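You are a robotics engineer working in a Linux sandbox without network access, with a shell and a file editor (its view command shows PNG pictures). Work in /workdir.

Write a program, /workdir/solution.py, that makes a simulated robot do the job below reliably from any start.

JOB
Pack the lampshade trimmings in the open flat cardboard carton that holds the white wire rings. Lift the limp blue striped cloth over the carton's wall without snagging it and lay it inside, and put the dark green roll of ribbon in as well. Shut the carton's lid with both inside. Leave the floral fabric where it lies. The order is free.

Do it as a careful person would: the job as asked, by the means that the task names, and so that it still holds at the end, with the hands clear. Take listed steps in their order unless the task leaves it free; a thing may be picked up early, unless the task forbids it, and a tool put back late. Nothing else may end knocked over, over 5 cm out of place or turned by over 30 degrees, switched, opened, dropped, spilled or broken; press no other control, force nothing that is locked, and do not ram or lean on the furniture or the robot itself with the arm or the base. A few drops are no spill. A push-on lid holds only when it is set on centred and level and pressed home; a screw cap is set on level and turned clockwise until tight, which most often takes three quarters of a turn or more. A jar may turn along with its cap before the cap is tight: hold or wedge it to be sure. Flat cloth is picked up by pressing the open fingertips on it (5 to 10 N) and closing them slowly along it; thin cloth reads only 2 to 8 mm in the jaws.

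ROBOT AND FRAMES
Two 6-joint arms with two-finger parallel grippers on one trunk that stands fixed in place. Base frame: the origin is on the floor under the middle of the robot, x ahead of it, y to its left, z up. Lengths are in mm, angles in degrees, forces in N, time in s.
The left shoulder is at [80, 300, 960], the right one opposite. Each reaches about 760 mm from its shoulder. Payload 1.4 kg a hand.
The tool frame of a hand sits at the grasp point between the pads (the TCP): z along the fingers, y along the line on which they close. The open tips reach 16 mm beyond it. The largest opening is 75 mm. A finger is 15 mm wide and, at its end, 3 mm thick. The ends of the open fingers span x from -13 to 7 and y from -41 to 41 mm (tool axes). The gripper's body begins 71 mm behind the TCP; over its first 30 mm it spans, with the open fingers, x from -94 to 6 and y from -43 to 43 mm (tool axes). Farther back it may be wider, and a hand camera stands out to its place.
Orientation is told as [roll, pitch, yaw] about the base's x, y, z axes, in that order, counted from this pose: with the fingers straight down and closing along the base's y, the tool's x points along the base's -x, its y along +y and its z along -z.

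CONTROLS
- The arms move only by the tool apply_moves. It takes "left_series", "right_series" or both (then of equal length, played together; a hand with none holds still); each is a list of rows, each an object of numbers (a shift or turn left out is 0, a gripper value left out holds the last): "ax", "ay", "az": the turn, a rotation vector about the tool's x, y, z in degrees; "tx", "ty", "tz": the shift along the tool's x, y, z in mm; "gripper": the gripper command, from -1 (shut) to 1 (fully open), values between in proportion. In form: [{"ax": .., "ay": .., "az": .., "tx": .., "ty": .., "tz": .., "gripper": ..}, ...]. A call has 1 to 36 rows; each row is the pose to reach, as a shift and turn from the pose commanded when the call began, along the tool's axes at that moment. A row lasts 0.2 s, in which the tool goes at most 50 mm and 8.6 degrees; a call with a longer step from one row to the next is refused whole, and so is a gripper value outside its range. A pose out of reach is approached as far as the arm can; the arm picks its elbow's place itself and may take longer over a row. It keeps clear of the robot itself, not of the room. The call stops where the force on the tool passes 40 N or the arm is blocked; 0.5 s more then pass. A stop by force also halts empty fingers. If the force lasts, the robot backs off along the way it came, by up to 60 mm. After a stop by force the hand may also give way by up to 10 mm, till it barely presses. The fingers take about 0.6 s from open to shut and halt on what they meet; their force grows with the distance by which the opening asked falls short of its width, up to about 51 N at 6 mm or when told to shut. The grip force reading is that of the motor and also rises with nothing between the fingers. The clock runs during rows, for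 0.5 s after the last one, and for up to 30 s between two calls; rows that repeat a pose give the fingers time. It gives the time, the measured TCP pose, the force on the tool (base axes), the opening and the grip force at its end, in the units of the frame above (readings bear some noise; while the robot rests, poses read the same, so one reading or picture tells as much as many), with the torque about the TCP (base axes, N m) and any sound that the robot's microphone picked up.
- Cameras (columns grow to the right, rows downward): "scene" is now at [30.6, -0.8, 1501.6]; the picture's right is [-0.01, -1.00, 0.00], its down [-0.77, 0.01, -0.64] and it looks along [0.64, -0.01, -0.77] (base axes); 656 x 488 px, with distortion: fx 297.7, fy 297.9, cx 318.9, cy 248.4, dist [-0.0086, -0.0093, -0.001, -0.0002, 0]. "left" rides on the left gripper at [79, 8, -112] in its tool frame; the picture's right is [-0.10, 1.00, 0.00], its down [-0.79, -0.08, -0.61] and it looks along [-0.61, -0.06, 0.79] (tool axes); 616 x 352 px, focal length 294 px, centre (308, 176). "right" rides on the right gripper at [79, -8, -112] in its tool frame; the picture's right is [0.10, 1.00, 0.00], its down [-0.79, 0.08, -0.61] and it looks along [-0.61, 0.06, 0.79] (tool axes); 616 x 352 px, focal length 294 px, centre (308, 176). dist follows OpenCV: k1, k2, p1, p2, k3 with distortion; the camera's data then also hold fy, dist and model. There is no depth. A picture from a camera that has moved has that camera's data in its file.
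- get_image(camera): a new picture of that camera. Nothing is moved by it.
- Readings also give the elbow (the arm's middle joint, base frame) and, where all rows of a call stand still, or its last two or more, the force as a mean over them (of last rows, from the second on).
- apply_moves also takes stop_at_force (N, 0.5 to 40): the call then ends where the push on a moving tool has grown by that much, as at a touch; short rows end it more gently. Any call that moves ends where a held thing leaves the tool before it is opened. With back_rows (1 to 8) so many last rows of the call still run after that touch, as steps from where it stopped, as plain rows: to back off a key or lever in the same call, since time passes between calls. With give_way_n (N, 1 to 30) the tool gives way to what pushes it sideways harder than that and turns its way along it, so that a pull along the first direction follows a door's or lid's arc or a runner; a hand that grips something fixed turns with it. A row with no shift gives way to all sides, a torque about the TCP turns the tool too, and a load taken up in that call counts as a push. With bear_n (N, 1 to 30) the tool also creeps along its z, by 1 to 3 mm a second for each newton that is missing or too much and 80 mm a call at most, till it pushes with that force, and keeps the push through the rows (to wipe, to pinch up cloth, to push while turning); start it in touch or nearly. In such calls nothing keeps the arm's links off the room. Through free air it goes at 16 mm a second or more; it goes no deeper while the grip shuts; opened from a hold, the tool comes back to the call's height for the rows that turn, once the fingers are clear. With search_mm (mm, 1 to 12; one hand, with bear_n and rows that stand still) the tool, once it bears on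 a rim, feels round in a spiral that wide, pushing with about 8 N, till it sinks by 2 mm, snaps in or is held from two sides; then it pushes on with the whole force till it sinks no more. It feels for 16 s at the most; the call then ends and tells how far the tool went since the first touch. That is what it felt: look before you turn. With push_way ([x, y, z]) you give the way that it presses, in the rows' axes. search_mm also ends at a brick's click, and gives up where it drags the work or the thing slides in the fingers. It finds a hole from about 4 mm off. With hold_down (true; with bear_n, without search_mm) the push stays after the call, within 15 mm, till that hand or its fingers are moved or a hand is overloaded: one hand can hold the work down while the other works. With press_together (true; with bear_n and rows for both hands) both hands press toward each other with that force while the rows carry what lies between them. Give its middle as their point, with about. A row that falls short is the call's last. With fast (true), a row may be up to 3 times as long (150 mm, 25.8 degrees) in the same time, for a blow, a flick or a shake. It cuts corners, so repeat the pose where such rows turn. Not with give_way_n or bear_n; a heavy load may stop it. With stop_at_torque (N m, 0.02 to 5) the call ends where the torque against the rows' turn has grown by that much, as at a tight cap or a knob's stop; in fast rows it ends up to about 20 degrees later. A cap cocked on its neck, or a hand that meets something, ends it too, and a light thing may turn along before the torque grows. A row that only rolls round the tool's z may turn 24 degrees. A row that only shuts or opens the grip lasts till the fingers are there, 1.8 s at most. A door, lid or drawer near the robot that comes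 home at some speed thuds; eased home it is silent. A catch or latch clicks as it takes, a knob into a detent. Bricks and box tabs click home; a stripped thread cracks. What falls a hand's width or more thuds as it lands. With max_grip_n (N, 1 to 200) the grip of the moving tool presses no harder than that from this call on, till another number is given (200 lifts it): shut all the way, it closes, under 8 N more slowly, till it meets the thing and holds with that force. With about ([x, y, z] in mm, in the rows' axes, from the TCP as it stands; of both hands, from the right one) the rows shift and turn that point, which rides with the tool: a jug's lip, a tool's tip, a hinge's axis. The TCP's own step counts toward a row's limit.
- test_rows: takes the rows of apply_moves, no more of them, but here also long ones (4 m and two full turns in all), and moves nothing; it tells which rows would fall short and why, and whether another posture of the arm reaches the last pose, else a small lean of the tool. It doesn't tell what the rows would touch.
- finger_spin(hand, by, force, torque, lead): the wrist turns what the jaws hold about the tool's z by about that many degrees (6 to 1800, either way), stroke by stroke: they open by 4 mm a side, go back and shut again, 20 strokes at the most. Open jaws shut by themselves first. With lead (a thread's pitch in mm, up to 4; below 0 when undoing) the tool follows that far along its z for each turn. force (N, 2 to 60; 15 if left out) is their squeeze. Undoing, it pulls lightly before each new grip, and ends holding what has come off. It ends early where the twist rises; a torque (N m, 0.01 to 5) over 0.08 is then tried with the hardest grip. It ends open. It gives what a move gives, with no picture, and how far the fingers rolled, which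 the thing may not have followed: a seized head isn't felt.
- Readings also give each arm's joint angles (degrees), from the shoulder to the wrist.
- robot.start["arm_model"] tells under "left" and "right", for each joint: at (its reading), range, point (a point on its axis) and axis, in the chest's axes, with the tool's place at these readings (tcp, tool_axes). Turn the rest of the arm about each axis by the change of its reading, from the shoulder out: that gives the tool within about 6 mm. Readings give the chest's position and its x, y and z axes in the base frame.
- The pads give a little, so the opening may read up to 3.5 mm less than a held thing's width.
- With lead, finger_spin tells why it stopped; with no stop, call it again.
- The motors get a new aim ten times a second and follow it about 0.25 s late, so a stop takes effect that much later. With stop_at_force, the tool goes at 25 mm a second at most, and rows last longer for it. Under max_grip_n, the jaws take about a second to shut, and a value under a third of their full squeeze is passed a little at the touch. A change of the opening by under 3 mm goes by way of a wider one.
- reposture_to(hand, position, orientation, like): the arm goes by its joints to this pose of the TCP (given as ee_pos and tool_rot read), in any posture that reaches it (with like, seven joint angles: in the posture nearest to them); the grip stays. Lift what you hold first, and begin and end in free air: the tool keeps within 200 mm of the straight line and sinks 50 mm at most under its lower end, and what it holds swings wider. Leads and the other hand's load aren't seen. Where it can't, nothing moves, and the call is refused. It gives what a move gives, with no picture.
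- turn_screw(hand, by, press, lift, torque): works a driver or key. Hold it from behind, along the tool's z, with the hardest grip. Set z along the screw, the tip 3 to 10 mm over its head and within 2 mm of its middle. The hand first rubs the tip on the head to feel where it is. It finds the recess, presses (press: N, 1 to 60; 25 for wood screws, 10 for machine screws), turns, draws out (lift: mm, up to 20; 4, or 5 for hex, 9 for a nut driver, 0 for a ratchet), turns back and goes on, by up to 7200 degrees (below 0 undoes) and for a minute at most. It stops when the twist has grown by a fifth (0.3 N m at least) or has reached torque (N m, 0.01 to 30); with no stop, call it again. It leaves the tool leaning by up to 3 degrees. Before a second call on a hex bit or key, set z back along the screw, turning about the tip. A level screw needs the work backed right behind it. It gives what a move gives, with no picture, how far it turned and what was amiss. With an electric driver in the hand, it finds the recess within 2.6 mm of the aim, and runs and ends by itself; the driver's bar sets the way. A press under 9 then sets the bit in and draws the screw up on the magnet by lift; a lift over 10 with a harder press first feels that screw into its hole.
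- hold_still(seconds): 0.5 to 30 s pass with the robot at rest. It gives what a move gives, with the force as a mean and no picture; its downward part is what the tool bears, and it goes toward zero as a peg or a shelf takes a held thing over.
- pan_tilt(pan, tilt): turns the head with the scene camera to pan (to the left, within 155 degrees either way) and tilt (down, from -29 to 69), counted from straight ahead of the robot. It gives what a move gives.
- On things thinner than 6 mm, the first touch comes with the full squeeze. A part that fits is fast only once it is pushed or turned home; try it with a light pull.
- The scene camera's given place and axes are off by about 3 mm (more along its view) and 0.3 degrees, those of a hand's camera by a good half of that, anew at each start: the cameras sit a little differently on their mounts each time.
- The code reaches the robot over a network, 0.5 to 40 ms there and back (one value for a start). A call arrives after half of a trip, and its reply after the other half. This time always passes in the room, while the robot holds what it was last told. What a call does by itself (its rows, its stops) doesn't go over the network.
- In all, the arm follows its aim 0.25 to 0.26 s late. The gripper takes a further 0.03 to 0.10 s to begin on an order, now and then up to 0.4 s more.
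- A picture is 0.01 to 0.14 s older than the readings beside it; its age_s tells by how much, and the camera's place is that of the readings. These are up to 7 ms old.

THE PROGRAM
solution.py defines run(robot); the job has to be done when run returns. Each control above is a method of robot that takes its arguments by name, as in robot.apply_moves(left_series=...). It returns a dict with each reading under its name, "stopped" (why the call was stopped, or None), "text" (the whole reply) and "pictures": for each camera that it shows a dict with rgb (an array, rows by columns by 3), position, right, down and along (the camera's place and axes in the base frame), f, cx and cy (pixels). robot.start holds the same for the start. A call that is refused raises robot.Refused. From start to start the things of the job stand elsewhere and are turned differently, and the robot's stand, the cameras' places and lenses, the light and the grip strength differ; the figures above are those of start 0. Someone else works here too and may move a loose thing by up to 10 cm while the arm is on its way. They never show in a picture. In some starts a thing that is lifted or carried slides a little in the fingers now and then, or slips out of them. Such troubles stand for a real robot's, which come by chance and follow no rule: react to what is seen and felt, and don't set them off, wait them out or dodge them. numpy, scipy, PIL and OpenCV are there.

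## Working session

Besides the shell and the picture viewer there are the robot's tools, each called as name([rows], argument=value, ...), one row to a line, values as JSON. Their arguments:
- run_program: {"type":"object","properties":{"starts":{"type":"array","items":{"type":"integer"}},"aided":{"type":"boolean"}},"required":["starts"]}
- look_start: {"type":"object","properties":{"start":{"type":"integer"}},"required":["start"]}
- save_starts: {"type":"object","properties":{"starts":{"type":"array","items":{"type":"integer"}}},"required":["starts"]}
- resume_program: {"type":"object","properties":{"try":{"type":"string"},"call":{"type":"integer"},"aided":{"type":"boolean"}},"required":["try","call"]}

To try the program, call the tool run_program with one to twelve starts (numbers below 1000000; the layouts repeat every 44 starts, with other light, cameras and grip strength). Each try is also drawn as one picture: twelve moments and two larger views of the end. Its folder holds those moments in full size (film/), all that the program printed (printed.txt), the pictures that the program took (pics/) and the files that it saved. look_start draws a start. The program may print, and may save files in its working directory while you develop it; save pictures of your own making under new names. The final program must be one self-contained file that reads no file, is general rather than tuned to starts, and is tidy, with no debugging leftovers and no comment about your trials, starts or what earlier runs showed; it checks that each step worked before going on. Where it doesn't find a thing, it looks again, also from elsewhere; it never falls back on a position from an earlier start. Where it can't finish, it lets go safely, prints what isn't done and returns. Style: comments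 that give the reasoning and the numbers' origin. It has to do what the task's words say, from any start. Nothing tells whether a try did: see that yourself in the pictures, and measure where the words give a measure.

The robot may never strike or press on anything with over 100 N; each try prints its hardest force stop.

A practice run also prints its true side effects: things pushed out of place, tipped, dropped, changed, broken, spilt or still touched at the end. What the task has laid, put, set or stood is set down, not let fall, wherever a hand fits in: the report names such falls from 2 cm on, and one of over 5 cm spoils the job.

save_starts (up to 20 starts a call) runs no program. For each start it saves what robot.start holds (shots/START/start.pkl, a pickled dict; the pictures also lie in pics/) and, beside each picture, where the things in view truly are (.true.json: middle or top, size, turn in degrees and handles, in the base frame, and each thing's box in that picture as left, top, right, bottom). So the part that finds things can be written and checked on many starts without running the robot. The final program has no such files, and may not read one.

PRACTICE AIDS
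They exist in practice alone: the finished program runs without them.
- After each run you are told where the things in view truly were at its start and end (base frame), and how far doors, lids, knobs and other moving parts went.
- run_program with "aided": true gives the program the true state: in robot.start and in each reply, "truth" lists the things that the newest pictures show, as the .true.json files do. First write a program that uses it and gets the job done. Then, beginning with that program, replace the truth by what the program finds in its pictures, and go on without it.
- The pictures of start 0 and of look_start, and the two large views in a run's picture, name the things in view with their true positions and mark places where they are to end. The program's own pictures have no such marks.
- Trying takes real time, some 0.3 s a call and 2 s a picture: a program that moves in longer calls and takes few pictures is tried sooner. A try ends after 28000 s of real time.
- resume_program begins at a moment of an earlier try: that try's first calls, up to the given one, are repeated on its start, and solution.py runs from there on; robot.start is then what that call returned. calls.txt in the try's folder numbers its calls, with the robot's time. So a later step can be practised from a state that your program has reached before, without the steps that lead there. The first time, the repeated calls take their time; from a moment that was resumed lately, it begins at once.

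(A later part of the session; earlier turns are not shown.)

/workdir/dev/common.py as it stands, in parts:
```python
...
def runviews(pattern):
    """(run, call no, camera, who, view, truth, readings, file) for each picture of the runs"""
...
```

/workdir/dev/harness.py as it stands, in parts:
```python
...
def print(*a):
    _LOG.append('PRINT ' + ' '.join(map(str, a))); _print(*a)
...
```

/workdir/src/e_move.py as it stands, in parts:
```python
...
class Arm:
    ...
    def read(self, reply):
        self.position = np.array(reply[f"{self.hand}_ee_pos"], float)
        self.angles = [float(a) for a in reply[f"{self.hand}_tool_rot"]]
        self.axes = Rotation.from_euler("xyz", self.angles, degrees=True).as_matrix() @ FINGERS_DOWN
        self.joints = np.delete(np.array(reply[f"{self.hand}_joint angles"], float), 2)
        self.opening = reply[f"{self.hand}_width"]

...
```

```bash
cd /workdir && cat src/f_job.py
```

```text
# ---------------------------------------------------------------- the job

HEAD_POSES = ((0, 54), (-20, 48), (15, 62))     # pan and tilt; the first shows all that the hands reach
WORK_AREA = (vectors(450, 0, MAT_Z), 450)       # middle and half width of all that the hands reach
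NEARBY = 190                                    # a move of 100 mm, and half the cloth's width with some to spare
ROUNDS = 8                                      # of looking and acting, for each step


class Job:
    """Each step looks first and tells whether it is done; if not, it acts and is called again."""

    def __init__(self, robot):
        self.robot = robot
        self.arms = {hand: Arm(robot, hand) for hand in SIDE}
        self.head_poses = cycle(HEAD_POSES)
        self.head_place = np.array(robot.start["pictures"]["scene"]["position"], float)
        self.room = None
        self.search = {ROLL: WORK_AREA, CLOTH: WORK_AREA}    # where each thing is looked for next
        self.roll_place = None                               # once it has been seen in the carton
        self.held = None                                     # the thing and the stroke that picked it
        self.presses = 0

    # Looking

    def head_view(self):
        view = View(self.robot.get_image(camera="scene")["pictures"]["scene"])
        view.cover(grid((-60, PLATE_X), (-PLATE_Y, PLATE_Y), (PLATE_Z,)))
        for arm in self.arms.values():
            for centre, radius in zip(*arm_spheres(arm.hand, arm.joints, arm.opening)):
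                view.cover_sphere(centre, radius + 6)
        return view

    def hand_view(self, arm):
        view = View(self.robot.get_image(camera=arm.hand)["pictures"][arm.hand])
        finger = np.vstack([grid((-15, 9), (-2, 5), (TIP + 2,)), grid((-94, 8), (-2, 38), (-71,))])
        finger += [0, arm.opening / 2, 0]
        for part in (finger, finger * [1, -1, 1], grid((-96, 8), (-60, 60), (-68, -100))):
            view.cover(arm.position + part @ arm.axes.T)
        return view

    def turn_head(self):
        pan, tilt = next(self.head_poses)
        self.robot.pan_tilt(pan=pan, tilt=tilt)

    def survey(self):
        """Find the carton. The table stands in a corner, so its far sides stand for the walls."""
        self.turn_head()
        view = self.head_view()
        table = find_table(view)
        carton = table and fit_carton(view, carton_places(table), LID_OPEN)
        if not carton:
            raise Trouble("the carton is not in sight")
        corners = carton.to_base(grid((-HALF_X, HALF_X), (-HALF_Y, HALF_Y), (0,)))
        walls = tuple((side, max(distance + 20, (corners @ side).max() + 10))
                      for side, distance in zip(*table) if side[0] > 0.3)
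        self.room = Room(carton, walls)
        return True

    def see_carton_again(self):
        """The carton within 120 mm of where it was, or None if an arm hides over half of it."""
        view, last, shifts = self.head_view(), self.room.carton, range(-120, 121, 15)
        pose = np.array([[last.x, last.y, last.yaw]])
        if look_up(view, view.free, carton_faces(last.lid), pose)[0].mean() < 0.5:
            return None
        return fit_carton(view, pose + grid(shifts, shifts, range(-36, 37, 6)), last.lid - self.room.sweep, last)

    def update_carton(self):
        carton = self.see_carton_again()
        if not carton:
            self.turn_head()
            raise Trouble("the carton is no longer in sight")
        self.room = Room(carton, self.room.walls)

    def carton_has_moved(self):
        """A glance while an arm is on its way, since someone may shift the carton meanwhile."""
        seen = self.see_carton_again()
        if not seen or self.room.carton.is_near([seen.x, seen.y, seen.yaw]):
            return False
        self.room = Room(seen, self.room.walls)
        return True

    def views_of(self, place):
        """Views of a place, taken as they are needed: from the head and from each hand."""
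        behind_lid = share_hidden(self.room.carton, place, self.head_place) > 0.3
        if not behind_lid:
            yield self.head_view()
        for look in sorted((plan_look(self.room, hand, place) for hand in SIDE), key=lambda s: s.cost):
            if look.cost < UNSAFE:
                arm = self.enter(look)
                view = self.hand_view(arm)
                self.park(arm)
                yield view
        self.turn_head()
        yield self.head_view()

    def locate(self, thing):
        """Where to grip a thing, on the surface under it, and whether all of it is in the carton."""
        carton, (middle, reach) = self.room.carton, self.search[thing]
        for view in self.views_of(middle):
            if thing is ROLL:
                place = find_roll(view, vectors(*middle[:2], MAT_Z + ROLL_HEIGHT), reach)
                inside = place is not None and carton.depth_inside(place) > ROLL_RADIUS / 2
            else:
                place, inside = judge_cloth(view, carton, find_cloth(view, vectors(*middle[:2], CLOTH_Z), reach))
            if place is not None:
                place = vectors(*place[:2], FLOOR_Z if carton.depth_inside(place) > 0 else MAT_Z)
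                self.search[thing] = place, NEARBY
                return place, inside
        self.search[thing] = WORK_AREA
        raise Trouble(f"the {thing.name} is not in sight")

    # Getting about

    def draw_back(self):
        """All the things stand ahead, so straight back is the one way that is free unseen."""
        for arm in self.arms.values():
            if not self.is_parked(arm):
                position, axes = tool_pose(arm.hand, PARKED[arm.hand])
                arm.set_opening(0)
                arm.follow([vectors(240, arm.position[1], 935), position], [arm.axes, axes])
        return True

    def travel(self, arm, goal, opening=None):
        arm.withdraw()
        load = self.held[0].load if self.held else ()
        start = joints(arm.hand, arm.aim, arm.aim_axes)[0]
        way = plan_route(self.room, arm.hand, start, goal, max(arm.opening, opening or 0), load)
        if way is None:
            raise Trouble(f"the {arm.hand} arm finds no free way")
        arm.follow(*tool_pose(arm.hand, way), 30 if load else 42, opening)

    def enter(self, stroke, opening=None):
        """Bring a stroke's arm to where it begins."""
        if stroke.cost >= UNSAFE:
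            raise Trouble("no hand has room or reach for it")
        arm = self.arms[stroke.hand]
        self.travel(arm, stroke.entry(), opening)
        arm.stroke = stroke
        return arm

    def is_parked(self, arm):
        return np.linalg.norm(arm.aim - tool_pose(arm.hand, PARKED[arm.hand])[0]) < 1

    def park(self, arm):
        if not self.is_parked(arm):
            self.travel(arm, PARKED[arm.hand], 0)

    # Picking up and putting down

    def grip_roll(self, arm):
        """The open jaws leave 6 mm on either side of the roll, so the hand's camera aims them."""
        way = arm.stroke
        top = way.positions[-1] + (ROLL_HEIGHT - TIP) * UP

        def roll_top():
            seen = find_roll(self.hand_view(arm), top, 130)
            if seen is None or np.linalg.norm(seen - top) > 30:
                raise Trouble("the roll is no longer where it was")
            return seen

        roll_top()
        arm.follow(way.positions[:3], way.axes[:3], 25)
        for _ in range(4):
            seen = roll_top()
            miss = (seen - arm.position) * [1, 1, 0]
            if abs(miss @ arm.axes[:, 1]) < 1.5 and np.linalg.norm(miss) < 4:
                break
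            arm.settle_at(seen + (TIP + 12) * UP, 1.2)
        arm.shift((way.positions[-1, 2] + 6 - arm.position[2]) * UP, 12)
        arm.lower_to_touch(TABLE_Z + TIP - 8)
        if arm.position[2] > top[2] + TIP - 8:
            raise Trouble("a finger has come down on the roll")
        arm.shift(10 * UP)    # only unloads the fingertips, so that they slide when they shut
        arm.set_opening(0)

    def grip_cloth(self, arm):
        """Press the open fingertips on the cloth's middle and shut them slowly along it."""
        way = arm.stroke
        target = vectors(*way.positions[-1, :2], CLOTH_Z)
        view = self.hand_view(arm)
        seen, _ = judge_cloth(view, self.room.carton, find_cloth(view, target, NEARBY))
        if seen is None or np.linalg.norm(seen - target) > 35:
            raise Trouble("the cloth is no longer where it was")
        arm.follow(way.positions, way.axes, 18)
        arm.lower_to_touch(TABLE_Z + TIP - 8)
        try:
            arm.set_opening(55, 35, 15, 0)
        except Trouble:    # a fold that springs from the jaws stops the call, but more are gathered
            arm.set_opening(0)

    def check_grip(self, arm, thing):
        if not thing.width[0] < arm.opening < thing.width[1]:
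            raise Trouble(f"the {thing.name} is not in the {arm.hand} hand")

    def pick_up(self, thing, pick):
        arm = self.enter(Stroke(pick.hand, *approach(pick.positions, pick.axes), pick.cost), FULL_OPENING)
        (self.grip_roll if thing is ROLL else self.grip_cloth)(arm)
        arm.stroke, self.held = pick, (thing, pick)
        self.check_grip(arm, thing)
        arm.withdraw()
        self.check_grip(arm, thing)
        if thing is CLOTH and find_hang(self.head_view(), arm.position) > 215:
            raise Trouble("the cloth hangs too low to clear the wall")

    def set_down(self, arm, thing):
        """Down the arm's stroke till the thing rests, and open."""
        way = arm.stroke
        if thing is ROLL:
            arm.follow(way.positions[1:] + 10 * UP, way.axes[1:], 18)
            arm.lower_to_touch(TABLE_Z + TIP - 8)
            arm.shift(10 * UP)
        else:
            arm.follow(way.positions, way.axes, 18)
        if arm.position[2] > way.positions[-1, 2] + 40:
            raise Trouble(f"the {thing.name} has met something on its way down")
        self.release(arm)

    def release(self, arm):
        (thing, _), self.held = self.held, None
        self.search[thing] = vectors(*arm.position[:2], MAT_Z), NEARBY
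        arm.set_opening(thing.release)

    def plan_put_after(self, thing, pick):
        return plan_put(self.room, pick.hand, thing, pick.axes[-1][2], self.roll_place)

    def choose_strokes(self, thing, place):
        """The best stroke to pick a thing up and the one to put it down.

        Where only one hand reaches the thing and the lid is in its way, that hand lays it on a bare
        spot of the mat for the other one.
        """
        picks = [plan_pick(self.room, hand, thing, place, lean) for hand in SIDE for lean in thing.leans]
        pairs = [(pick, self.plan_put_after(thing, pick)) for pick in picks if pick.cost < UNSAFE]
        ways = [(pick.cost + put.cost, pick, put) for pick, put in pairs if put.cost < UNSAFE]
        if pairs and all(cost > AWKWARD for cost, _, _ in ways):
            pick = min(picks, key=lambda stroke: stroke.cost)
            spots = find_bare_mat(self.head_view(), place)
            for spot in spots[np.linalg.norm(spots - foot(other(pick.hand)), axis=1).argsort()[:8]]:
                lay = plan_pick(self.room, pick.hand, thing, spot, lean=np.degrees(np.arccos(-pick.axes[-1][2, 2])))
                take = plan_pick(self.room, other(pick.hand), thing, spot)
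                if max(lay.cost, take.cost) < UNSAFE and (put := self.plan_put_after(thing, take)).cost < UNSAFE:
                    ways.append((pick.cost + lay.cost + take.cost + put.cost + AWKWARD / 2, pick, lay))
        if not ways:
            raise Trouble(f"no hand can bring the {thing.name} to the carton")
        return min(ways, key=lambda way: way[0])[1:]

    def pack(self, thing):
        self.update_carton()
        place, inside = self.locate(thing)
        if inside:
            if thing is ROLL:
                self.roll_place = place
            return True
        pick, put = self.choose_strokes(thing, place)
        self.pick_up(thing, pick)
        arm = self.enter(self.plan_put_after(thing, pick) if self.carton_has_moved() else put)
        if self.carton_has_moved():
            self.enter(self.plan_put_after(thing, pick))
        self.check_grip(arm, thing)
        self.set_down(arm, thing)
        self.park(arm)
        return False

    # The lid

    def shut_lid(self):
        """First over the top from behind, then home from above: one attitude cannot do both."""
        self.update_carton()
        lid = self.room.carton.lid
        # The tab holds the lid 4 degrees ajar until it clicks in, which the head cannot tell apart.
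        if lid < 10 and (any(arm.clicked for arm in self.arms.values()) or self.presses >= 3):
            return True
        end = 40 if lid > 60 else 0
        push = min((plan_lid_push(self.room, hand, end) for hand in SIDE), key=lambda stroke: stroke.cost)
        arm = self.enter(push, 0)
        if self.carton_has_moved():
            raise Trouble("the carton has been moved")
        self.room = replace(self.room, sweep=lid - end)
        arm.follow(push.positions, push.axes, 16)
        if end == 0:
            arm.lower_to_touch(RIM_Z - 15)
            self.presses += 1
        self.park(arm)
        return False

    # When a step fails

    def recover(self):
        """Put what is held back where it came from, and park the arms."""
        if self.held:
            thing, pick = self.held
            arm = self.arms[pick.hand]
            if arm.opening > thing.width[0]:
                self.set_down(self.enter(pick), thing)
            else:
                self.release(arm)
        if self.room:
            for arm in self.arms.values():
                self.park(arm)

    def carry_out(self, step):
        for _ in range(ROUNDS):
            try:
                self.recover()
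                if step():
                    return True
            except (Trouble, self.robot.Refused) as trouble:
                print(f"Trying again: {trouble}")
        return False

    def let_go(self):
        """End with empty hands: if the way back is barred, set the load down right where it is."""
        with suppress(Trouble, self.robot.Refused):
            self.recover()
        if self.held:
            arm = self.arms[self.held[1].hand]
            with suppress(Trouble, self.robot.Refused):
                arm.lower_to_touch(TABLE_Z + TIP)
                self.release(arm)
                arm.shift(80 * UP)


def run(robot):
    job = Job(robot)
    steps = [("draw the arms back", job.draw_back),
             ("find the carton", job.survey),
             ("put the ribbon roll in", lambda: job.pack(ROLL)),
             ("lay the striped cloth in", lambda: job.pack(CLOTH)),
             ("shut the lid", job.shut_lid)]
    for number, (_, step) in enumerate(steps):
        if not job.carry_out(step):
            job.let_go()
            print("Not done: " + ", ".join(name for name, _ in steps[number:]))
            return
    print("The roll and the cloth are in the carton, and its lid is shut.")
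```

```bash
cd /workdir && cat src/b_arm.py src/d_plan.py
```

```text
# ---------------------------------------------------------------- the arms' geometry

# Link lengths and joint ranges, from robot.start["arm_model"] (its third joint is fixed).
FOOT = np.array([60.0, 300.0, 960.0])        # the left arm's upright axis at shoulder height
SHOULDER_OUT, UPPER_ARM, FOREARM, FOREARM_SKEW, WRIST = 20.0, 264.0, 252.3, 13.77, 74.0
WRIST_TO_TCP = np.array([44.0, 0.0, 166.3])
JOINT_LOW = np.array([-148.0, -88.0, 2.0, -88.0, 2.0, -118.0])
JOINT_HIGH = np.array([173.0, 118.0, 175.0, 88.0, 178.0, 118.0])
PLATE_X, PLATE_Y, PLATE_Z = 165.0, 410.0, 893.0    # front, sides and top of the plate they stand on
FULL_OPENING = 75.0
HAND_CAMERA = np.array([79.0, 0.0, -112.0])  # in the tool's axes
TIP = 16.0                                   # the fingertips beyond the TCP


def foot(hand):
    return FOOT * [1, SIDE[hand], 1]


def bearing(hand, point):
    """The heading from the arm's upright axis to a point."""
    d = point - foot(hand)
    return np.degrees(np.arctan2(d[..., 1], d[..., 0]))


def chain(hand, q):
    """Shoulder, elbow, wrist pitch joint, wrist centre and TCP at joints q, each with its axes."""
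    s = SIDE[hand]
    plane = turn(2, -s * q[..., 0])
    upper = plane @ turn(1, q[..., 1])
    fore = upper @ turn(1, q[..., 2] - FOREARM_SKEW)
    wrist = upper @ turn(1, q[..., 2] + q[..., 3])
    tool = wrist @ turn(0, s * (90 - q[..., 4])) @ turn(2, -s * q[..., 5])
    steps = [foot(hand) + SHOULDER_OUT * plane[..., 0], UPPER_ARM * upper[..., 2],
             FOREARM * fore[..., 2], WRIST * wrist[..., 2], tool @ WRIST_TO_TCP]
    return list(zip(np.cumsum(steps, 0), (upper, fore, wrist, wrist, tool)))


def tool_pose(hand, q):
    return chain(hand, q)[-1]


def joints(hand, position, axes):
    """Joint angles for tool poses, and the slack: how far each pose is from being out of reach.

    The slack is the least of the mm left before the arm is stretched and of the degrees left to a
    joint's end, counted as 3 mm each (about what a degree of the wrist moves the fingertips).
    """
    s = SIDE[hand]
    centre = position - axes @ WRIST_TO_TCP
    heading = bearing(hand, centre)
    plane = turn(2, heading)
    out, across, x, z = plane[..., 0], plane[..., 1], axes[..., 0], axes[..., 2]
    link = unit(z - dot(z, across)[..., None] * across)
    span = centre - WRIST * link - foot(hand) - SHOULDER_OUT * out
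    length = np.linalg.norm(span, axis=-1)
    bend = np.arccos(np.clip((length**2 - UPPER_ARM**2 - FOREARM**2) / (2 * UPPER_ARM * FOREARM), -1, 1))
    shoulder = (np.arctan2(dot(span, out), span[..., 2])
                - np.arctan2(FOREARM * np.sin(bend), UPPER_ARM + FOREARM * np.cos(bend)))
    elbow = bend + np.radians(FOREARM_SKEW)
    pitch = np.arctan2(dot(link, out), link[..., 2]) % (2 * np.pi) - shoulder - elbow
    yaw = np.pi / 2 + s * np.arcsin(np.clip(dot(z, across), -1, 1))
    unrolled = np.cross(across, link)
    roll = -s * np.arctan2(dot(np.cross(unrolled, x), z), dot(unrolled, x))
    q = np.degrees(np.stack([-s * np.radians(heading), shoulder, elbow, pitch, yaw, roll], -1))
    to_end = np.minimum(q - JOINT_LOW, JOINT_HIGH - q).min(-1)
    return q, np.minimum(UPPER_ARM + FOREARM - length, 3 * to_end)


# Spheres (x, y, z, radius) in tool axes, from the gripper's stated spans and side views of it.
# A finger's y counts outward from its pad.
FINGER = np.array([[-3, 1, 9, 7], [-8, 3, -8, 12], [-16, 4, -30, 19], [-14, 9, -58, 22],
                   [-45, 9, -58, 22], [-75, 10, -72, 23], [-4, 23, -74, 13], [-84, 23, -74, 13]], float)
PALM = np.array([[x, y, -88, 21] for x in (-12, -44, -76) for y in (-38, 38)]
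                + [[-44, 0, -115, 38], [-44, 0, -155, 34], [-44, 0, -195, 36], [-80, 0, -108, 20],
                   [15, 3, -120, 11], [35, 4, -121, 11], [55, 6, -122, 11], [88, 9, -124, 21]], float)
TIP_SPHERES = 6      # the first spheres of arm_spheres(): the last 45 mm of both fingers


def arm_spheres(hand, q, opening):
    """Centres (..., n, 3) and radii (n) of spheres that cover the hand and the arm."""
    (shoulder, _), (elbow, fore), (pitch, wrist), (centre, _), (tcp, tool) = chain(hand, q)
    finger = FINGER + [0, opening / 2, 0, 0]
    fingers = np.stack([finger, finger * [1, -1, 1, 1]], 1).reshape(-1, 4)
    local = np.vstack([fingers, PALM * [1, SIDE[hand], 1, 1]])
    crank = elbow + fore @ [-58.0, 0.0, 14.0]    # the forearm starts 60 mm beside the elbow's axis
    links = [(centre + wrist @ [-66.0, 0.0, -12.0], 43), (pitch, 42), (elbow, 55), (crank, 55)]
    links += [(crank + k * (pitch - crank), 38) for k in (0.2, 0.36, 0.52, 0.68, 0.84)]
    links += [(shoulder + k * (elbow - shoulder), 42) for k in (0.4, 0.6, 0.8)]
    on_tool = tcp[..., None, :] + local[:, :3] @ np.swapaxes(tool, -1, -2)
    return (np.concatenate([on_tool, np.stack([c for c, _ in links], -2)], -2),
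            np.concatenate([local[:, 3], [r for _, r in links]]))


# ---------------------------------------------------------------- the carton

@dataclass(frozen=True)
class Carton:
    """Its own x runs along the hinge, which is on the rim at +y; its z counts from the floor."""
    x: float
    y: float
    yaw: float
    lid: float

    def to_base(self, points):
        return np.asarray(points) @ turn(2, self.yaw).T + [self.x, self.y, 0]

    def to_own(self, points):
        return (np.asarray(points) - [self.x, self.y, 0]) @ turn(2, self.yaw)

    def is_near(self, poses):
        """Whether poses (x, y, yaw) differ from its own by no more than two pictures of it may."""
        return (np.abs(np.asarray(poses) - [self.x, self.y, self.yaw]) < [15, 15, 5]).all(-1)

    def depth_inside(self, points):
        """How far within the walls points lie, seen from above (negative outside)."""
        return ([HALF_X, HALF_Y] - np.abs(self.to_own(points)[..., :2])).min(-1)


def on_lid(along, out, angle, off=0.0):
    """In the carton's axes: a point `out` from the hinge and `off` the lid's outer face."""
    c, s = np.cos(np.radians(angle)), np.sin(np.radians(angle))
    return vectors(along, HALF_Y - out * c + off * s, RIM_Z + out * s + off * c)


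# ---------------------------------------------------------------- planning

CLUTTER_Z = 875.0    # the iron, the tallest thing near the work, is 115 mm high


def box_distance(coordinates, low, high):
    """From points, given as one array for each coordinate, to a box; negative inside it."""
    beyond = np.array([np.maximum(a - c, c - b) for c, a, b in zip(coordinates, low, high)])
    return np.sqrt((np.maximum(beyond, 0) ** 2).sum(0)) + np.minimum(beyond.max(0), 0)


@dataclass(frozen=True)
class Room:
    """What the arms keep clear of."""
    carton: Carton
    walls: tuple          # (outward direction, distance) pairs
    sweep: float = 0.0    # after a push, the lid may be up to this much lower than last seen

    def distance(self, hand, points, lid=None):
        """From points to the carton's walls, its lid, the room's walls and the rest of the robot."""
        x, y, z = np.moveaxis(self.carton.to_own(points), -1, 0)
        gap = np.hypot(box_distance((x, y), (-HALF_X, -HALF_Y), (HALF_X, HALF_Y)), np.maximum(z - RIM_Z, 0))
        ahead, above = HALF_Y - y, z - RIM_Z
        highest = np.radians(self.carton.lid if lid is None else lid)
        a = np.clip(np.arctan2(above, ahead), highest - np.radians(self.sweep), highest)
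        in_lid = (x, ahead * np.cos(a) + above * np.sin(a), above * np.cos(a) - ahead * np.sin(a))
        # The lid counts as 10 mm thick on its inner side, where the tab stands out at its end.
        gap = np.minimum(gap, box_distance(in_lid, (-HALF_X, 0, -10), (HALF_X, LID_LENGTH, 3)))
        for box in (((-300, -PLATE_Y, 0), (PLATE_X, PLATE_Y, PLATE_Z)), PARKED_BOX[other(hand)]):
            gap = np.minimum(gap, box_distance(np.moveaxis(points, -1, 0), *box))
        for direction, distance in self.walls:
            gap = np.minimum(gap, distance - points @ direction)
        return gap


def other(hand):
    return "left" if hand == "right" else "right"


# Parked, the arms are folded near their shoulders, out of the head's view of the work.
PARKED = {"left": joints("left", vectors(260, 430, 970), attitude(33, 10))[0],
          "right": joints("right", vectors(225, -300, 960), attitude(0, 0))[0]}


def parked_box(hand):
    centres, radii = arm_spheres(hand, PARKED[hand], FULL_OPENING)
    return (centres - radii[:, None]).min(0), (centres + radii[:, None]).max(0)


PARKED_BOX = {hand: parked_box(hand) for hand in SIDE}


def short_of(value, wanted, scale):
    return (np.maximum(wanted - value, 0) / scale) ** 2


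AWKWARD = 40.0    # a way that costs this much is worth a search for a better one
UNSAFE = 100.0    # plans that cost this much are not carried out


def risk(gap, slack):
    """The cost of passing obstacles by `gap` with `slack` of reach to spare.

    The carton's place is known to about 8 mm and the hand's to as much, so 30 mm are comfortable
    and under 8 mm are not acceptable.
    """
    return (short_of(gap, 30, 5) + short_of(slack, 22, 5)
            + UNSAFE * (short_of(gap, 9, 1) + short_of(slack, 7, 1)))


def optimise(cost, low, high, size=150, rounds=14, runs=2):
    """The cheapest numbers between low and high, by the cross-entropy method, and their cost."""
    low, high = np.array(low, float), np.array(high, float)
    rng, results = np.random.default_rng(0), []
    for _ in range(runs):
        trials = rng.uniform(low, high, (4 * size, len(low)))
        trials[0] = (low + high) / 2
        for _ in range(rounds):
            costs = cost(trials)
            best = trials[np.argsort(costs)[:size // 6]]
            spread = rng.normal(size=(size, len(best))) @ (best - best.mean(0)) / np.sqrt(len(best))
            trials = np.clip(np.vstack([best, rng.choice(best[:6], size) + 0.8 * spread]), low, high)
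        results.append((best[0], costs.min()))
    return min(results, key=lambda result: result[1])


@dataclass(frozen=True)
class Thing:
    name: str
    load: tuple       # spheres (depth under the TCP, radius) that it fills while it is carried
    carry_z: float    # the TCP's height at which it passes the carton's wall with room to spare
    width: tuple      # the least and the most that the jaws read when they hold it
    release: float    # the opening that lets it go
    leans: tuple      # of the hand, worth trying for the grip


# The roll reads 63 mm, or 29 if it has fallen on its side. Gripped with the lean that a far carton
# will need, it arrives there level.
ROLL = Thing("ribbon roll", ((0, 36),), RIM_Z + 70, (20, 72), FULL_OPENING, (0, 25))
# Pinched in its middle, the cloth hangs up to 140 mm deep and stands out by some 70 mm.
CLOTH = Thing("striped cloth", ((25, 65), (85, 55)), RIM_Z + 178, (1, 20), 50.0, (0,))


@dataclass(frozen=True)
class Stroke:
    """A run of tool poses for one hand. It begins in free air and ends at the work."""
    hand: str
    positions: np.ndarray
    axes: np.ndarray
    cost: float

    def entry(self):
        return joints(self.hand, self.positions[0], self.axes[0])[0]


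def best_stroke(hand, poses, cost, low, high):
    """`poses` turns rows of numbers into runs of poses, and `cost` rates numbers and poses."""
    numbers, least = optimise(lambda x: cost(x.T, *poses(x.T[..., None])), low, high)
    positions, axes = poses(numbers[:, None])
    return Stroke(hand, positions, axes, least)


def descent(hand, bottom, top_z, swing, lean, roll, more_lean):
    """Poses straight down to `bottom`. Higher up the wrist needs more lean for the same place."""
    share = np.linspace(1, 0, 7)
    positions = bottom + UP * (share * (top_z - bottom[..., 2]))[..., None]
    axes = turn(2, bearing(hand, bottom)) @ turn(1, -more_lean * share**2) @ attitude(swing, lean, roll)
    return np.broadcast_to(positions, axes.shape[:-1]), axes


def stroke_risk(room, hand, positions, axes, opening):
    q, slack = joints(hand, positions, axes)
    centres, radii = arm_spheres(hand, q, opening)
    gaps = room.distance(hand, centres) - radii
    heights = (centres[..., 2] - radii - MAT_Z)[..., TIP_SPHERES:]
    # The table's height is known better than the carton's place, by some 12 mm.
    return risk(np.minimum(gaps.min((-2, -1)), heights.min((-2, -1)) + 12), slack.min(-1))


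def approach(positions, axes):
    """The empty hand's way to the bottom of a descent.

    It begins 125 mm up the line of the fingers and 30 mm to the camera's side, where the camera has
    the whole thing in view. The last 55 mm, from above the crumpled cloth, go straight down.
    """
    axes = np.repeat(axes[..., -1:, :, :], 5, -3)
    back = (125 * axes[..., 2] / axes[..., 2:, 2] + 30 * axes[..., 0]) * [1, 1, 0]
    share, height = np.array([[1, 0.5, 0, 0, 0], [125, 90, 55, 25, 0]])[..., None]
    return positions[..., -1:, :] + share * back + height * UP, axes


def plan_pick(room, hand, thing, place, lean=0):
    """Down onto a place with level fingertips, as near to `lean` as the reach allows."""
    def poses(x):
        return descent(hand, place + TIP * UP, thing.carry_z, x[0], x[1], 0, x[2])

    def cost(x, *lift):
        in_and_out = [np.concatenate(both, 1) for both in zip(approach(*lift), lift)]
        return (stroke_risk(room, hand, *in_and_out, FULL_OPENING)
                + (x[0] / 40) ** 2 + ((x[1] - lean) / 14) ** 2 + (lean / 20) ** 2 + (x[2] / 30) ** 2)

    return best_stroke(hand, poses, cost, (-110, -20, 0), (110, 40, 35))


def plan_put(room, hand, thing, held_up, roll_place):
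    """Down into the carton. `held_up` is what was upright in the thing, in the tool's axes.

    The roll goes in level and toward a corner, which leaves the middle to the cloth.
    """
    def poses(x):
        return descent(hand, room.carton.to_base(vectors(*x[:3])), thing.carry_z, *x[3:])

    def cost(x, positions, axes):
        total = stroke_risk(room, hand, positions, axes, thing.release) + (x[6] / 30) ** 2
        to_walls = np.array([HALF_X - np.abs(x[0]), HALF_Y - np.abs(x[1])])
        finger_slope = np.degrees(np.arcsin(axes[:, -1, 2, 1]))
        if thing is ROLL:
            tipped = np.degrees(np.arccos(np.clip(axes[:, -1, 2] @ held_up, -1, 1)))
            return (total + (tipped / 8) ** 2 + (finger_slope / 8) ** 2 + (x[4] / 40) ** 2
                    + short_of(to_walls - ROLL_RADIUS, 28, 4).sum(0) + short_of(np.hypot(x[0], x[1]), 90, 25)
                    + ((x[3] + x[5]) / 90) ** 2)
        if roll_place is not None:
            apart = np.linalg.norm((positions[:, -1] - roll_place)[:, :2], axis=-1)
            total = total + short_of(apart, 100, 20)
        return (total + short_of(to_walls, 120, 12).sum(0) + ((x[2] - lowest) / 10) ** 2
                + (x[4] / 25) ** 2 + (finger_slope / 25) ** 2 + ((x[3] + x[5]) / 90) ** 2)

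    lowest = FLOOR_Z + (TIP if thing is ROLL else 32)
    highest = lowest + (1 if thing is ROLL else 25)
    return best_stroke(hand, poses, cost, (-85, -95, lowest, -120, 0, -150, 0), (85, 95, highest, 120, 60, 150, 35))


def share_hidden(carton, place, eyes):
    """How much of the 100 mm round a place the carton hides from each eye, at half its height."""
    ring = carton.to_own(vectors(*(place[:2] + np.vstack([circle(100, 12), circle(40, 8)])).T, RIM_Z - 35))
    return hidden_by_carton(ring, carton.to_own(eyes)[..., None, :], carton.lid).mean(-1)


def plan_look(room, hand, place):
    """A pose in which the hand's camera looks down on a place, past the fingers and the lid."""
    sight = turn(1, -23)[:, 2]    # midway between the picture's top edge and the shut fingers

    def poses(x):
        axes = attitude(bearing(hand, place) + x[0], x[1], x[2])
        return place - axes @ HAND_CAMERA - x[3][..., None] * (axes @ sight), axes

    def cost(x, positions, axes):
        hidden = share_hidden(room.carton, place, (positions + axes @ HAND_CAMERA)[:, 0])
        return (stroke_risk(room, hand, positions, axes, 0) + short_of(positions[:, 0, 2], CLUTTER_Z + 45, 5)
                + 30 * hidden + 20 * (1 + axes[:, 0, 2] @ sight) + ((x[3] - 430) / 50) ** 2)

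    return best_stroke(hand, poses, cost, (-90, -25, -60, 300), (90, 40, 60, 480))


def plan_lid_push(room, hand, end):
    """The shut fingertips follow the lid's outer face along its arc, down to the angle `end`.

    The crease yields to under 1 N at 200 mm from the hinge; much nearer to it the light carton would
    slide instead. Pressing home stays well inside the walls, as the carton may overhang the table.
    """
    carton, home = room.carton, end == 0
    share = np.linspace(0, 1, 11)
    angles = carton.lid + 20 + share * (end - carton.lid - 20)
    # While the lid swings it does no harm if the fingers' sides lead the tips by some degrees.
    lids = np.where(angles > carton.lid + 15, carton.lid, np.minimum(angles, carton.lid) - (3 if home else 10))
    pushing = TIP_SPHERES if home else 2 * len(FINGER)

    def poses(x):
        tips = carton.to_base(on_lid(x[0], x[1], angles, 4))
        swing, lean, roll = x[2:5] + x[5:] * share
        axes = attitude(bearing(hand, tips) + swing, lean, roll)
        return tips - TIP * axes[..., 2], axes

    def cost(x, positions, axes):
        q, slack = joints(hand, positions, axes)
        centres, radii = arm_spheres(hand, q, 0)
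        gaps = room.distance(hand, centres, lids[:, None]) - radii
        gaps[:, 1:, :pushing] = np.inf
        over_clutter = np.maximum(centres[..., 2] - CLUTTER_Z, carton.depth_inside(centres) + 100) - radii
        return (risk(np.minimum(gaps, over_clutter).min((1, 2)), slack.min(1))
                + (x[0] / 50) ** 2 + ((x[1] - 205) / 20) ** 2 + (x[2] / 50) ** 2
                + (x[3] / (30 if home else 80)) ** 2 + (x[4] / 90) ** 2 + ((x[5:] / 50) ** 2).sum(0))

    side, far = (65, 215) if home else (95, 240)
    return best_stroke(hand, poses, cost, (-side, 140, -70, 0, -120, -60, -50, -40),
                       (side, far, 70, 100, 120, 60, 50, 40))


def plan_route(room, hand, start, goal, opening, load=()):
    """Joint angles along a smooth way from start to goal that keeps clear, or None.

    The way is a cubic curve, and the search moves its two inner control points.
    """
    def curve(bends, count):
        t = np.linspace(0, 1, count)[:, None]
        return (start + t * (goal - start)
                + 3 * t * (1 - t) * ((1 - t) * bends[..., None, :6] + t * bends[..., None, 6:]))

    def gaps(q):
        centres, radii = arm_spheres(hand, q, opening)
        # Ways begin and end 30 mm over the clutter, which is enough: its height is well known.
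        gap = (np.minimum(room.distance(hand, centres), centres[..., 2] - CLUTTER_Z + 20) - radii).min(-1)
        for depth, radius in load:
            centre = tool_pose(hand, q)[0] - depth * UP
            gap = np.minimum(gap, np.minimum(room.distance(hand, centre), centre[..., 2] - RIM_Z + 20) - radius)
        return gap

    def cost(bends):
        q = curve(bends, 20)
        # Near a straight elbow or a wrist at right angles, small tool steps need large joint steps.
        slack = np.minimum(q - JOINT_LOW - [0, 0, 25, 0, 10, 0], JOINT_HIGH - [0, 0, 0, 0, 10, 0] - q).min(-1)
        gap = gaps(q)[:, 1:-1]
        return (short_of(gap, 40, 8).mean(1) + short_of(gap.min(1), 30, 5) + short_of(slack, 3, 0.5).sum(1)
                + (bends ** 2).sum(1) / 60 ** 2)

    ends = min(gaps(start), gaps(goal))
    bends = np.zeros(12)
    if gaps(curve(bends, 80)).min() < min(ends - 1, 40):
        bends, _ = optimise(cost, [-90] * 12, [90] * 12, size=100, rounds=18)
    way = curve(bends, 80)
    return way if gaps(way).min() > min(ends - 5, 8) else None
```

```bash
cd /workdir && cat src/e_move.py dev/harness.py dev/common.py dev/ed.py dev/lg.sh dev/tile.py; ls runs | tail -30
```

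```text
# ---------------------------------------------------------------- moving

class Trouble(Exception):
    """A step did not work. The robot withdraws, looks again and begins it anew."""


class Arm:
    """One arm. Rows count from the pose last commanded, so that pose (`aim`) is kept here."""

    def __init__(self, robot, hand):
        self.robot, self.hand = robot, hand
        self.read(robot.start)
        self.aim, self.aim_axes = self.position, self.axes
        self.stroke = None    # the one that the hand is in, and has to leave the way it came
        self.clicked = False

    def read(self, reply):
        self.position = np.array(reply[f"{self.hand}_ee_pos"], float)
        self.angles = [float(a) for a in reply[f"{self.hand}_tool_rot"]]
        self.axes = Rotation.from_euler("xyz", self.angles, degrees=True).as_matrix() @ FINGERS_DOWN
        self.joints = np.delete(np.array(reply[f"{self.hand}_joint angles"], float), 2)
        self.opening = reply[f"{self.hand}_width"]

    def play(self, poses):
        """One row for each (position, axes, opening or None), at most 36 to a call."""
        for first in range(0, len(poses), 36):
            rows = []
            for position, axes, opening in poses[first:first + 36]:
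                shift = (position - self.aim) @ self.aim_axes
                spin = Rotation.from_matrix(self.aim_axes.T @ axes).as_rotvec(degrees=True)
                rows.append(dict(zip(("tx", "ty", "tz", "ax", "ay", "az"), map(float, (*shift, *spin)))))
                if opening is not None:
                    rows[-1]["gripper"] = float(2 * opening / FULL_OPENING - 1)
            reply = self.robot.apply_moves(**{f"{self.hand}_series": rows})
            self.read(reply)
            self.clicked |= "click" in reply["text"]
            self.aim, self.aim_axes = position, axes
            if reply["stopped"]:
                self.aim, self.aim_axes = self.position, self.axes    # a stop commands the pose reached
                raise Trouble(reply["stopped"])

    def follow(self, positions, axes, pace=40.0, opening=None):
        """Along poses at up to `pace` mm a row, easing in and out so that a load does not swing.

        A degree counts as 5.2 mm, which keeps a row's turn under its limit of 8.6 degrees.
        """
        positions = np.vstack([self.aim, positions])
        turns = Rotation.from_matrix([self.aim_axes, *axes])
        steps = np.maximum(np.linalg.norm(np.diff(positions, axis=0), axis=1),
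                           5.2 * np.degrees((turns[:-1].inv() * turns[1:]).magnitude()))
        gone = np.append(0, np.cumsum(steps + 1e-6))
        count = int(np.ceil(gone[-1] / pace))
        speeds = np.ones(1) if count == 1 else np.array([0.5, *np.ones(count - 1), 0.5])
        marks = np.minimum(np.cumsum(speeds) / speeds.sum(), 1) * gone[-1]
        places = np.column_stack([np.interp(marks, gone, c) for c in positions.T])
        self.play([(*pose, opening) for pose in zip(places, Slerp(gone, turns)(marks).as_matrix())])

    def shift(self, by, pace=20.0, opening=None):
        self.follow([self.aim + by], [self.aim_axes], pace, opening)

    def withdraw(self):
        """Back along the stroke to its beginning in free air."""
        if self.stroke is not None:
            positions, axes = self.stroke.positions, self.stroke.axes
            behind = max(np.linalg.norm(positions - self.position, axis=1).argmin() - 1, 0)
            self.follow(positions[behind::-1], axes[behind::-1], 22)
            self.stroke = None

    def set_opening(self, *openings):
        self.play([(self.aim, self.aim_axes, opening) for opening in openings])

    def settle_at(self, target, tolerance):
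        """Friction leaves the soft arm some mm off its aim: aim off by as much the other way."""
        for _ in range(3):
            error = target - self.position
            if np.abs(error * [1, 1, 0.4]).max() < tolerance:
                break
            self.shift(error)

    def lower_to_touch(self, lowest, step=5.0):
        """Down in steps till the hand no longer follows. Tells whether it met something.

        The force reading is swamped by friction, but the arm is a spring of about 0.3 to 0.8 N a mm,
        so a step that it does not follow presses with a few newtons only.
        """
        stalled = 0
        while self.position[2] > lowest and stalled < 2:
            before = self.position[2]
            self.shift(-step * UP)
            stalled = stalled + 1 if before - self.position[2] < 0.45 * step else 0
        return stalled == 2




# ================= development harness =================
import pickle as _pk, time as _tm, sys as _sys
_run = run
_LOG = []
def _fmt(v):
    if isinstance(v, Stroke): return f'{v.hand} cost {v.cost:.1f} end {v.positions[-1].round()} lean {np.degrees(np.arccos(-v.axes[-1][2,2])):.0f} q {joints(v.hand, v.positions[-1], v.axes[-1])[0].round()}'
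    if isinstance(v, Carton): return f'carton {v.x:.0f} {v.y:.0f} yaw {(v.yaw+180)%360-180:.1f} lid {v.lid:.1f}'
    if isinstance(v, np.ndarray): return str(v.round(1).tolist()) if v.size <= 12 else f'{v.shape} mean {v.reshape(-1, v.shape[-1]).mean(0).round()}' if v.ndim == 2 and v.shape[1] < 8 else str(v.shape)
    if isinstance(v, tuple): return ', '.join(map(_fmt, v))
    if isinstance(v, (float, np.floating)): return f'{v:.2f}'
    return str(v)
def _wrap(name):
    f = globals()[name]
    def g(*a, **k):
        t = _tm.process_time(); r = f(*a, **k)
        if name != 'plan_route' or r is None: _LOG.append(f'      {name}: {_fmt(r)} ({_tm.process_time() - t:.1f}s)')
        return r
    globals()[name] = g
for _n in [n for n in list(globals()) if n.startswith(('find_', 'plan_', 'fit_', 'judge_'))]: _wrap(_n)
_print = print
def print(*a):
    _LOG.append('PRINT ' + ' '.join(map(str, a))); _print(*a)
class _Proxy:
    def __init__(s, robot):
        s._r = robot; s.start = robot.start; s.Refused = robot.Refused; s.n = 0; s.last = robot.start; s.views = []; s.tr = ''
    def __getattr__(s, name):
        def call(**k):
            s.n += 1
            fr = _sys._getframe(1); who = []
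            while fr and len(who) < 5: who.append(fr.f_code.co_name); fr = fr.f_back
            who = '<'.join([w for w in who if w not in ('play', 'follow')][:2])
            try: r = getattr(s._r, name)(**k)
            except s.Refused as e:
                _LOG.append(f'{s.n} REFUSED {name} {e}'); raise
            if name == 'get_image':
                s.views.append((s.n, k['camera'], who, {a: b for a, b in s.last.items() if a.startswith(('left', 'right'))}, r.get('truth')))
                _LOG.append(f'{s.n} image {k["camera"]} {who}')
            else:
                s.last = r
                h = 'left' if 'left_series' in k or k.get('hand') == 'left' else 'right'
                extra = [l for l in r['text'].split('\n') if not l.startswith(('left', 'right', 'chest', 'head', 'clock'))]
                _LOG.append(f"{s.n} t={r['clock']:.1f} {who} {h[0]} {r[h+'_ee_pos']} F{r[h+'_force']} w {r[h+'_width']} g {r[h+'_grasp_force']} {r['stopped'] or ''} {extra or ''}")
            if r.get('truth'):
                T = {x['name']: x for x in r['truth']}
                tr = '; '.join(f"{n.split()[-1]} " + (str(T[n]['now']) if 'now' in T[n] else f"{[int(c) for c in T[n]['centre']]} {T[n].get('tilt', T[n].get('top_z'))} {min([p[2] for p in T[n].get('own_corners', []) + T[n].get('corners', [])], default='')}") for n in ('ribbon roll', 'striped rag', 'ring carton', 'ring carton lid') if n in T)
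                if tr != s.tr: _LOG.append('         TRUE ' + tr); s.tr = tr
            return r
        return call
def run(robot):
    p = _Proxy(robot)
    try: _run(p)
    finally:
        open('log.txt', 'w').write('\n'.join(_LOG) + '\n'); _pk.dump(p.views, open('views.pkl', 'wb'))
import glob,pickle,json,sys,time
for f in sorted(glob.glob('/workdir/src/*.py')): exec(compile(open(f).read().replace('    evidence, length, carton = max(','    globals().update(FITS=fits); evidence, length, carton = max('),f,'exec'))
def load(s):
    d=pickle.load(open(f'/workdir/shots/{s}/start.pkl','rb'))
    T={}
    for c in ('left','right','scene'):
        try: T.update({x['name']:x for x in json.load(open(f'/workdir/shots/{s}/pics/000_{c}.true.json'))['things']})
        except FileNotFoundError: pass
    return d,T
def getq(d,h): return np.delete(np.array(d[h+'_joint angles'],float),2)
class Fake:
    Refused=Exception
    def __init__(s,readings,pics): s.start={'pictures':{'scene':{'position':[30,0,1500]}},**readings}; s.pics=pics
    def get_image(s,camera): return {'pictures':s.pics}
def sview(d,cam='scene',pic=None):
    j=Job(Fake(d,{cam:pic} if pic else d['pictures']))
    return j.head_view() if cam=='scene' else j.hand_view(j.arms[cam])
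def loadpic(f):
    p=json.load(open(f.replace('.png','.json')))
    p['rgb']=cv2.imread(f)[:,:,::-1].copy()
    return p
def runviews(pattern):
    """(run, call no, camera, who, view, truth, readings, file) for each picture of the runs"""
    for r in sorted(glob.glob('/workdir/runs/'+pattern)):
        try: V=pickle.load(open(r+'/views.pkl','rb'))
        except FileNotFoundError: continue
        F=[f for f in sorted(glob.glob(r+'/pics/*.png')) if '/000_' not in f]
        assert len(F)==len(V),r
        T={}
        for (n,cam,who,rd,tr),f in zip(V,F):
            T={**T,**{x['name']:x for x in tr or []}}
            yield r.split('/')[-1].replace('_start','/'),n,cam,who.split('<')[-1],(lambda rd=rd,cam=cam,f=f: sview(rd,cam,loadpic(f))),T,rd,f
def P(f): return f if f.startswith('/') else '/workdir/src/'+{'a':'a_head','b':'b_arm','c':'c_see','d':'d_plan','e':'e_move','f':'f_job'}[f]+'.py'
def sub(f,a,b):
    f=P(f); s=open(f).read(); assert s.count(a)==1,(f,a,s.count(a)); open(f,'w').write(s.replace(a,b))
def cut(f,a,b,new):
    f=P(f); s=open(f).read(); i=s.index(a); j=s.index(b,i) if b else len(s); old=s[i:j]; open(f,'w').write(s[:i]+new+s[j:]); return old
grep -v -E "image|lower_to_touch|settle_at|draw_back" /workdir/runs/$1/log.txt | sed -E 's/ F\[[^]]*\]//; s/ q \[[^]]*\]//; s/ \([0-9.]+s\)//; s/\.[0-9]([],])/\1/g; s/^ +/ /; s/  +/ /g' | cut -c1-${2:-170}
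import sys,cv2,numpy as np
n=int(sys.argv[1]); fs=sys.argv[2:]
ims=[cv2.imread(f) for f in fs]
h=max(i.shape[0] for i in ims); w=max(i.shape[1] for i in ims)
out=np.zeros((h*((len(ims)+n-1)//n),w*n,3),np.uint8)
for k,(i,f) in enumerate(zip(ims,fs)):
    cv2.putText(i,f.split('/')[-1],(5,15),0,.5,(0,0,255))
    out[k//n*h:k//n*h+i.shape[0],k%n*w:k%n*w+i.shape[1]]=i
cv2.imwrite('/workdir/dev/z.jpg',out)
004_start1
005_start1
006_start1
007_start1
008_start0
008_start1
008_start13
009_start0
009_start1
009_start28
009_start33
010_start48
010_start50
010_start64
010_start71
010_start76
010_start79
010_start83
```

```bash
cd /workdir && sh dev/lg.sh 010_start48 200 | head -90
```

```text
 TRUE roll [269, 154, 786] 0 ; rag [448, 240, 788] 821.0 773.0; carton [624, 49, 798] 0 ; lid 105.1
5 t=7.1 turn_head<survey r [223, -300, 958] w 0.0 g 45.4 
 find_table: [[0, 0, 0], [-0, 0, 0], [-0, -0, 0], [0, -0, 0]], [1033, 91, -176, 561]
 fit_carton: carton 621 52 yaw 44.4 lid 105.0
 fit_carton: carton 621 52 yaw 44.4 lid 105.0
 find_roll: [268, 154, 801]
 plan_pick: left cost 1.0 end [268. 154. 788.] lean 11
 plan_pick: left cost 2.3 end [268. 154. 788.] lean 17
 plan_pick: right cost 4.2 end [268. 154. 788.] lean 27
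 plan_pick: right cost 2.0 end [268. 154. 788.] lean 27
 plan_put: left cost 2111.9 end [618. -5. 779.] lean 53
 plan_put: left cost 2107.3 end [618. -6. 779.] lean 53
 plan_put: right cost 6.1 end [565. 34. 780.] lean 32
 plan_put: right cost 6.3 end [565. 35. 779.] lean 32
9 t=26.4 travel<enter r [267, 58, 915] w 74.8 g 0.0 
 find_roll: [263, 152, 801]
11 t=28.2 grip_roll<pick_up r [268, 150, 846] w 74.8 g 0.1 
 find_roll: [265, 153, 801]
 find_roll: [266, 153, 801]
 find_roll: [266, 153, 801]
19 t=32.6 shift<grip_roll r [266, 157, 803] w 74.8 g 0.0 
24 t=36.2 shift<grip_roll r [267, 158, 792] w 74.8 g 0.2 
25 t=37.6 set_opening<grip_roll r [268, 158, 792] w 62.6 g 59.2 
 TRUE roll [270, 153, 786] 0 ; rag [448, 240, 788] 821.0 773.0; carton [624, 49, 798] 0 ; lid 105.1
26 t=40.0 withdraw<pick_up r [267, 151, 896] w 58.4 g 58.8 
 TRUE roll [268, 147, 866] 18 ; rag [448, 240, 788] 821.0 773.0; carton [624, 49, 798] 0 ; lid 105.1
 fit_carton: carton 620 54 yaw 44.0 lid 104.5
28 t=46.1 travel<enter r [336, 85, 1170] w 0.0 g 45.3 stopped in row 12 (right hand): the held thing left the tool; the commanded pose is now the measured one ['heard: thud', 'stopped in row 12 (right
 TRUE roll [417, -34, 774] 0 ; rag [448, 240, 788] 821.0 773.0; carton [624, 49, 798] 0 ; lid 105.1
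PRINT Trying again: stopped in row 12 (right hand): the held thing left the tool; the commanded pose is now the measured one
29 t=47.2 set_opening<release r [335, 86, 1169] w 75.0 g 0.1 
30 t=50.5 travel<park r [228, -298, 960] w 0.0 g 43.2 
 fit_carton: carton 621 52 yaw 44.4 lid 105.0
 find_roll: [408, -32, 801]
 plan_pick: left cost 2.0 end [408. -33. 788.] lean 6
 plan_pick: left cost 2.6 end [408. -33. 788.] lean 33
 plan_pick: right cost 2.1 end [408. -33. 788.] lean 19
 plan_pick: right cost 1.6 end [408. -33. 788.] lean 27
 plan_put: left cost 2118.6 end [618. -5. 779.] lean 53
 plan_put: left cost 1933.1 end [611. 3. 780.] lean 53
 plan_put: right cost 8.4 end [565. 36. 780.] lean 32
 plan_put: right cost 6.0 end [564. 37. 779.] lean 33
33 t=59.2 travel<enter r [342, -98, 913] w 74.8 g 0.0 
 find_roll: [399, -43, 801]
35 t=61.0 grip_roll<pick_up r [402, -33, 843] w 74.8 g 0.1 
 find_roll: [402, -42, 801]
 find_roll: [402, -47, 801]
 find_roll: [403, -47, 801]
44 t=66.1 shift<grip_roll r [405, -43, 805] w 74.8 g 0.1 
53 t=72.5 shift<grip_roll r [405, -43, 776] w 74.8 g 0.0 
54 t=73.9 set_opening<grip_roll r [405, -43, 776] w 63.5 g 59.1 
 TRUE roll [415, -32, 775] 0 ; rag [448, 240, 788] 821.0 773.0; carton [624, 49, 798] 0 ; lid 105.1
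55 t=76.5 withdraw<pick_up r [404, -33, 894] w 63.2 g 58.9 
 TRUE roll [414, -21, 888] 4 ; rag [448, 240, 788] 821.0 773.0; carton [624, 49, 798] 0 ; lid 105.1
 fit_carton: carton 621 52 yaw 44.4 lid 105.0
57 t=81.8 travel<enter r [557, 37, 902] w 62.3 g 53.1 
 TRUE roll [569, 54, 901] 12 ; rag [448, 240, 788] 821.0 773.0; carton [624, 49, 798] 0 ; lid 105.1
 fit_carton: carton 622 49 yaw 44.4 lid 105.5
59 t=85.8 set_down<pack r [561, 40, 792] w 62.3 g 52.4 
 TRUE roll [573, 56, 788] 4 ; rag [448, 240, 788] 821.0 773.0; carton [624, 49, 798] 0 ; lid 105.1
 TRUE roll [573, 57, 783] 4 ; rag [448, 240, 788] 821.0 773.0; carton [624, 49, 798] 0 ; lid 105.1
 TRUE roll [573, 57, 780] 4 ; rag [448, 240, 788] 821.0 773.0; carton [624, 49, 798] 0 ; lid 105.1
 TRUE roll [574, 57, 780] 4 ; rag [448, 240, 788] 821.0 773.0; carton [624, 49, 798] 0 ; lid 105.1
64 t=89.5 shift<set_down r [562, 41, 784] w 62.3 g 52.4 
65 t=90.4 set_opening<release r [562, 41, 782] w 75.0 g 0.2 
 TRUE roll [575, 58, 777] 0 ; rag [448, 240, 788] 821.0 773.0; carton [624, 49, 798] 0 ; lid 105.1
66 t=92.4 withdraw<travel r [559, 40, 895] w 75.0 g 0.1 
67 t=95.7 travel<park r [229, -298, 959] w 0.0 g 45.7 
 fit_carton: carton 621 52 yaw 44.4 lid 105.0
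 find_roll: [564, 58, 801]
 fit_carton: carton 621 52 yaw 44.4 lid 105.0
 find_cloth: (1602, 3) mean [435. 246. 792.]
 judge_cloth: [434, 246, 792], False
 plan_pick: left cost 5.5 end [434. 246. 788.] lean 29
 plan_pick: right cost 106177.1 end [434. 246. 788.] lean 40
 plan_put: left cost 31.8 end [608. 10. 811.] lean 60
72 t=104.3 travel<enter l [359, 309, 914] w 75.0 g 0.1 
 find_cloth: None
 judge_cloth: None, False
PRINT Trying again: the cloth is no longer where it was
74 t=105.0 withdraw<travel l [359, 309, 913] w 75.0 g 0.2 
75 t=107.7 travel<park l [257, 427, 966] w 0.0 g 44.2 
 fit_carton: carton 621 52 yaw 44.4 lid 105.0
 find_cloth: (1699, 3) mean [435. 245. 792.]
 judge_cloth: [436, 246, 792], False
 plan_pick: left cost 5.6 end [436. 246. 788.] lean 29
 plan_pick: right cost 106745.2 end [436. 246. 788.] lean 40
 plan_put: left cost 31.8 end [608. 10. 811.] lean 60
78 t=114.6 travel<enter l [362, 310, 915] w 74.8 g 0.1 
 find_cloth: None
```

```bash
cd /workdir && cat > dev/t1.py <<'E'
exec(open('/workdir/dev/common.py').read())
for r,n,cam,who,vf,T,rd,f in runviews('010*'):
    if cam!='scene': print(r,n,cam,who,f.split('runs/')[1])
E
python3 dev/t1.py | grep -E "010/(48|64|79)" | awk '{print $1,$2,$4,$5}' | column -c 200
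```

```text
bash: column: command not found
```

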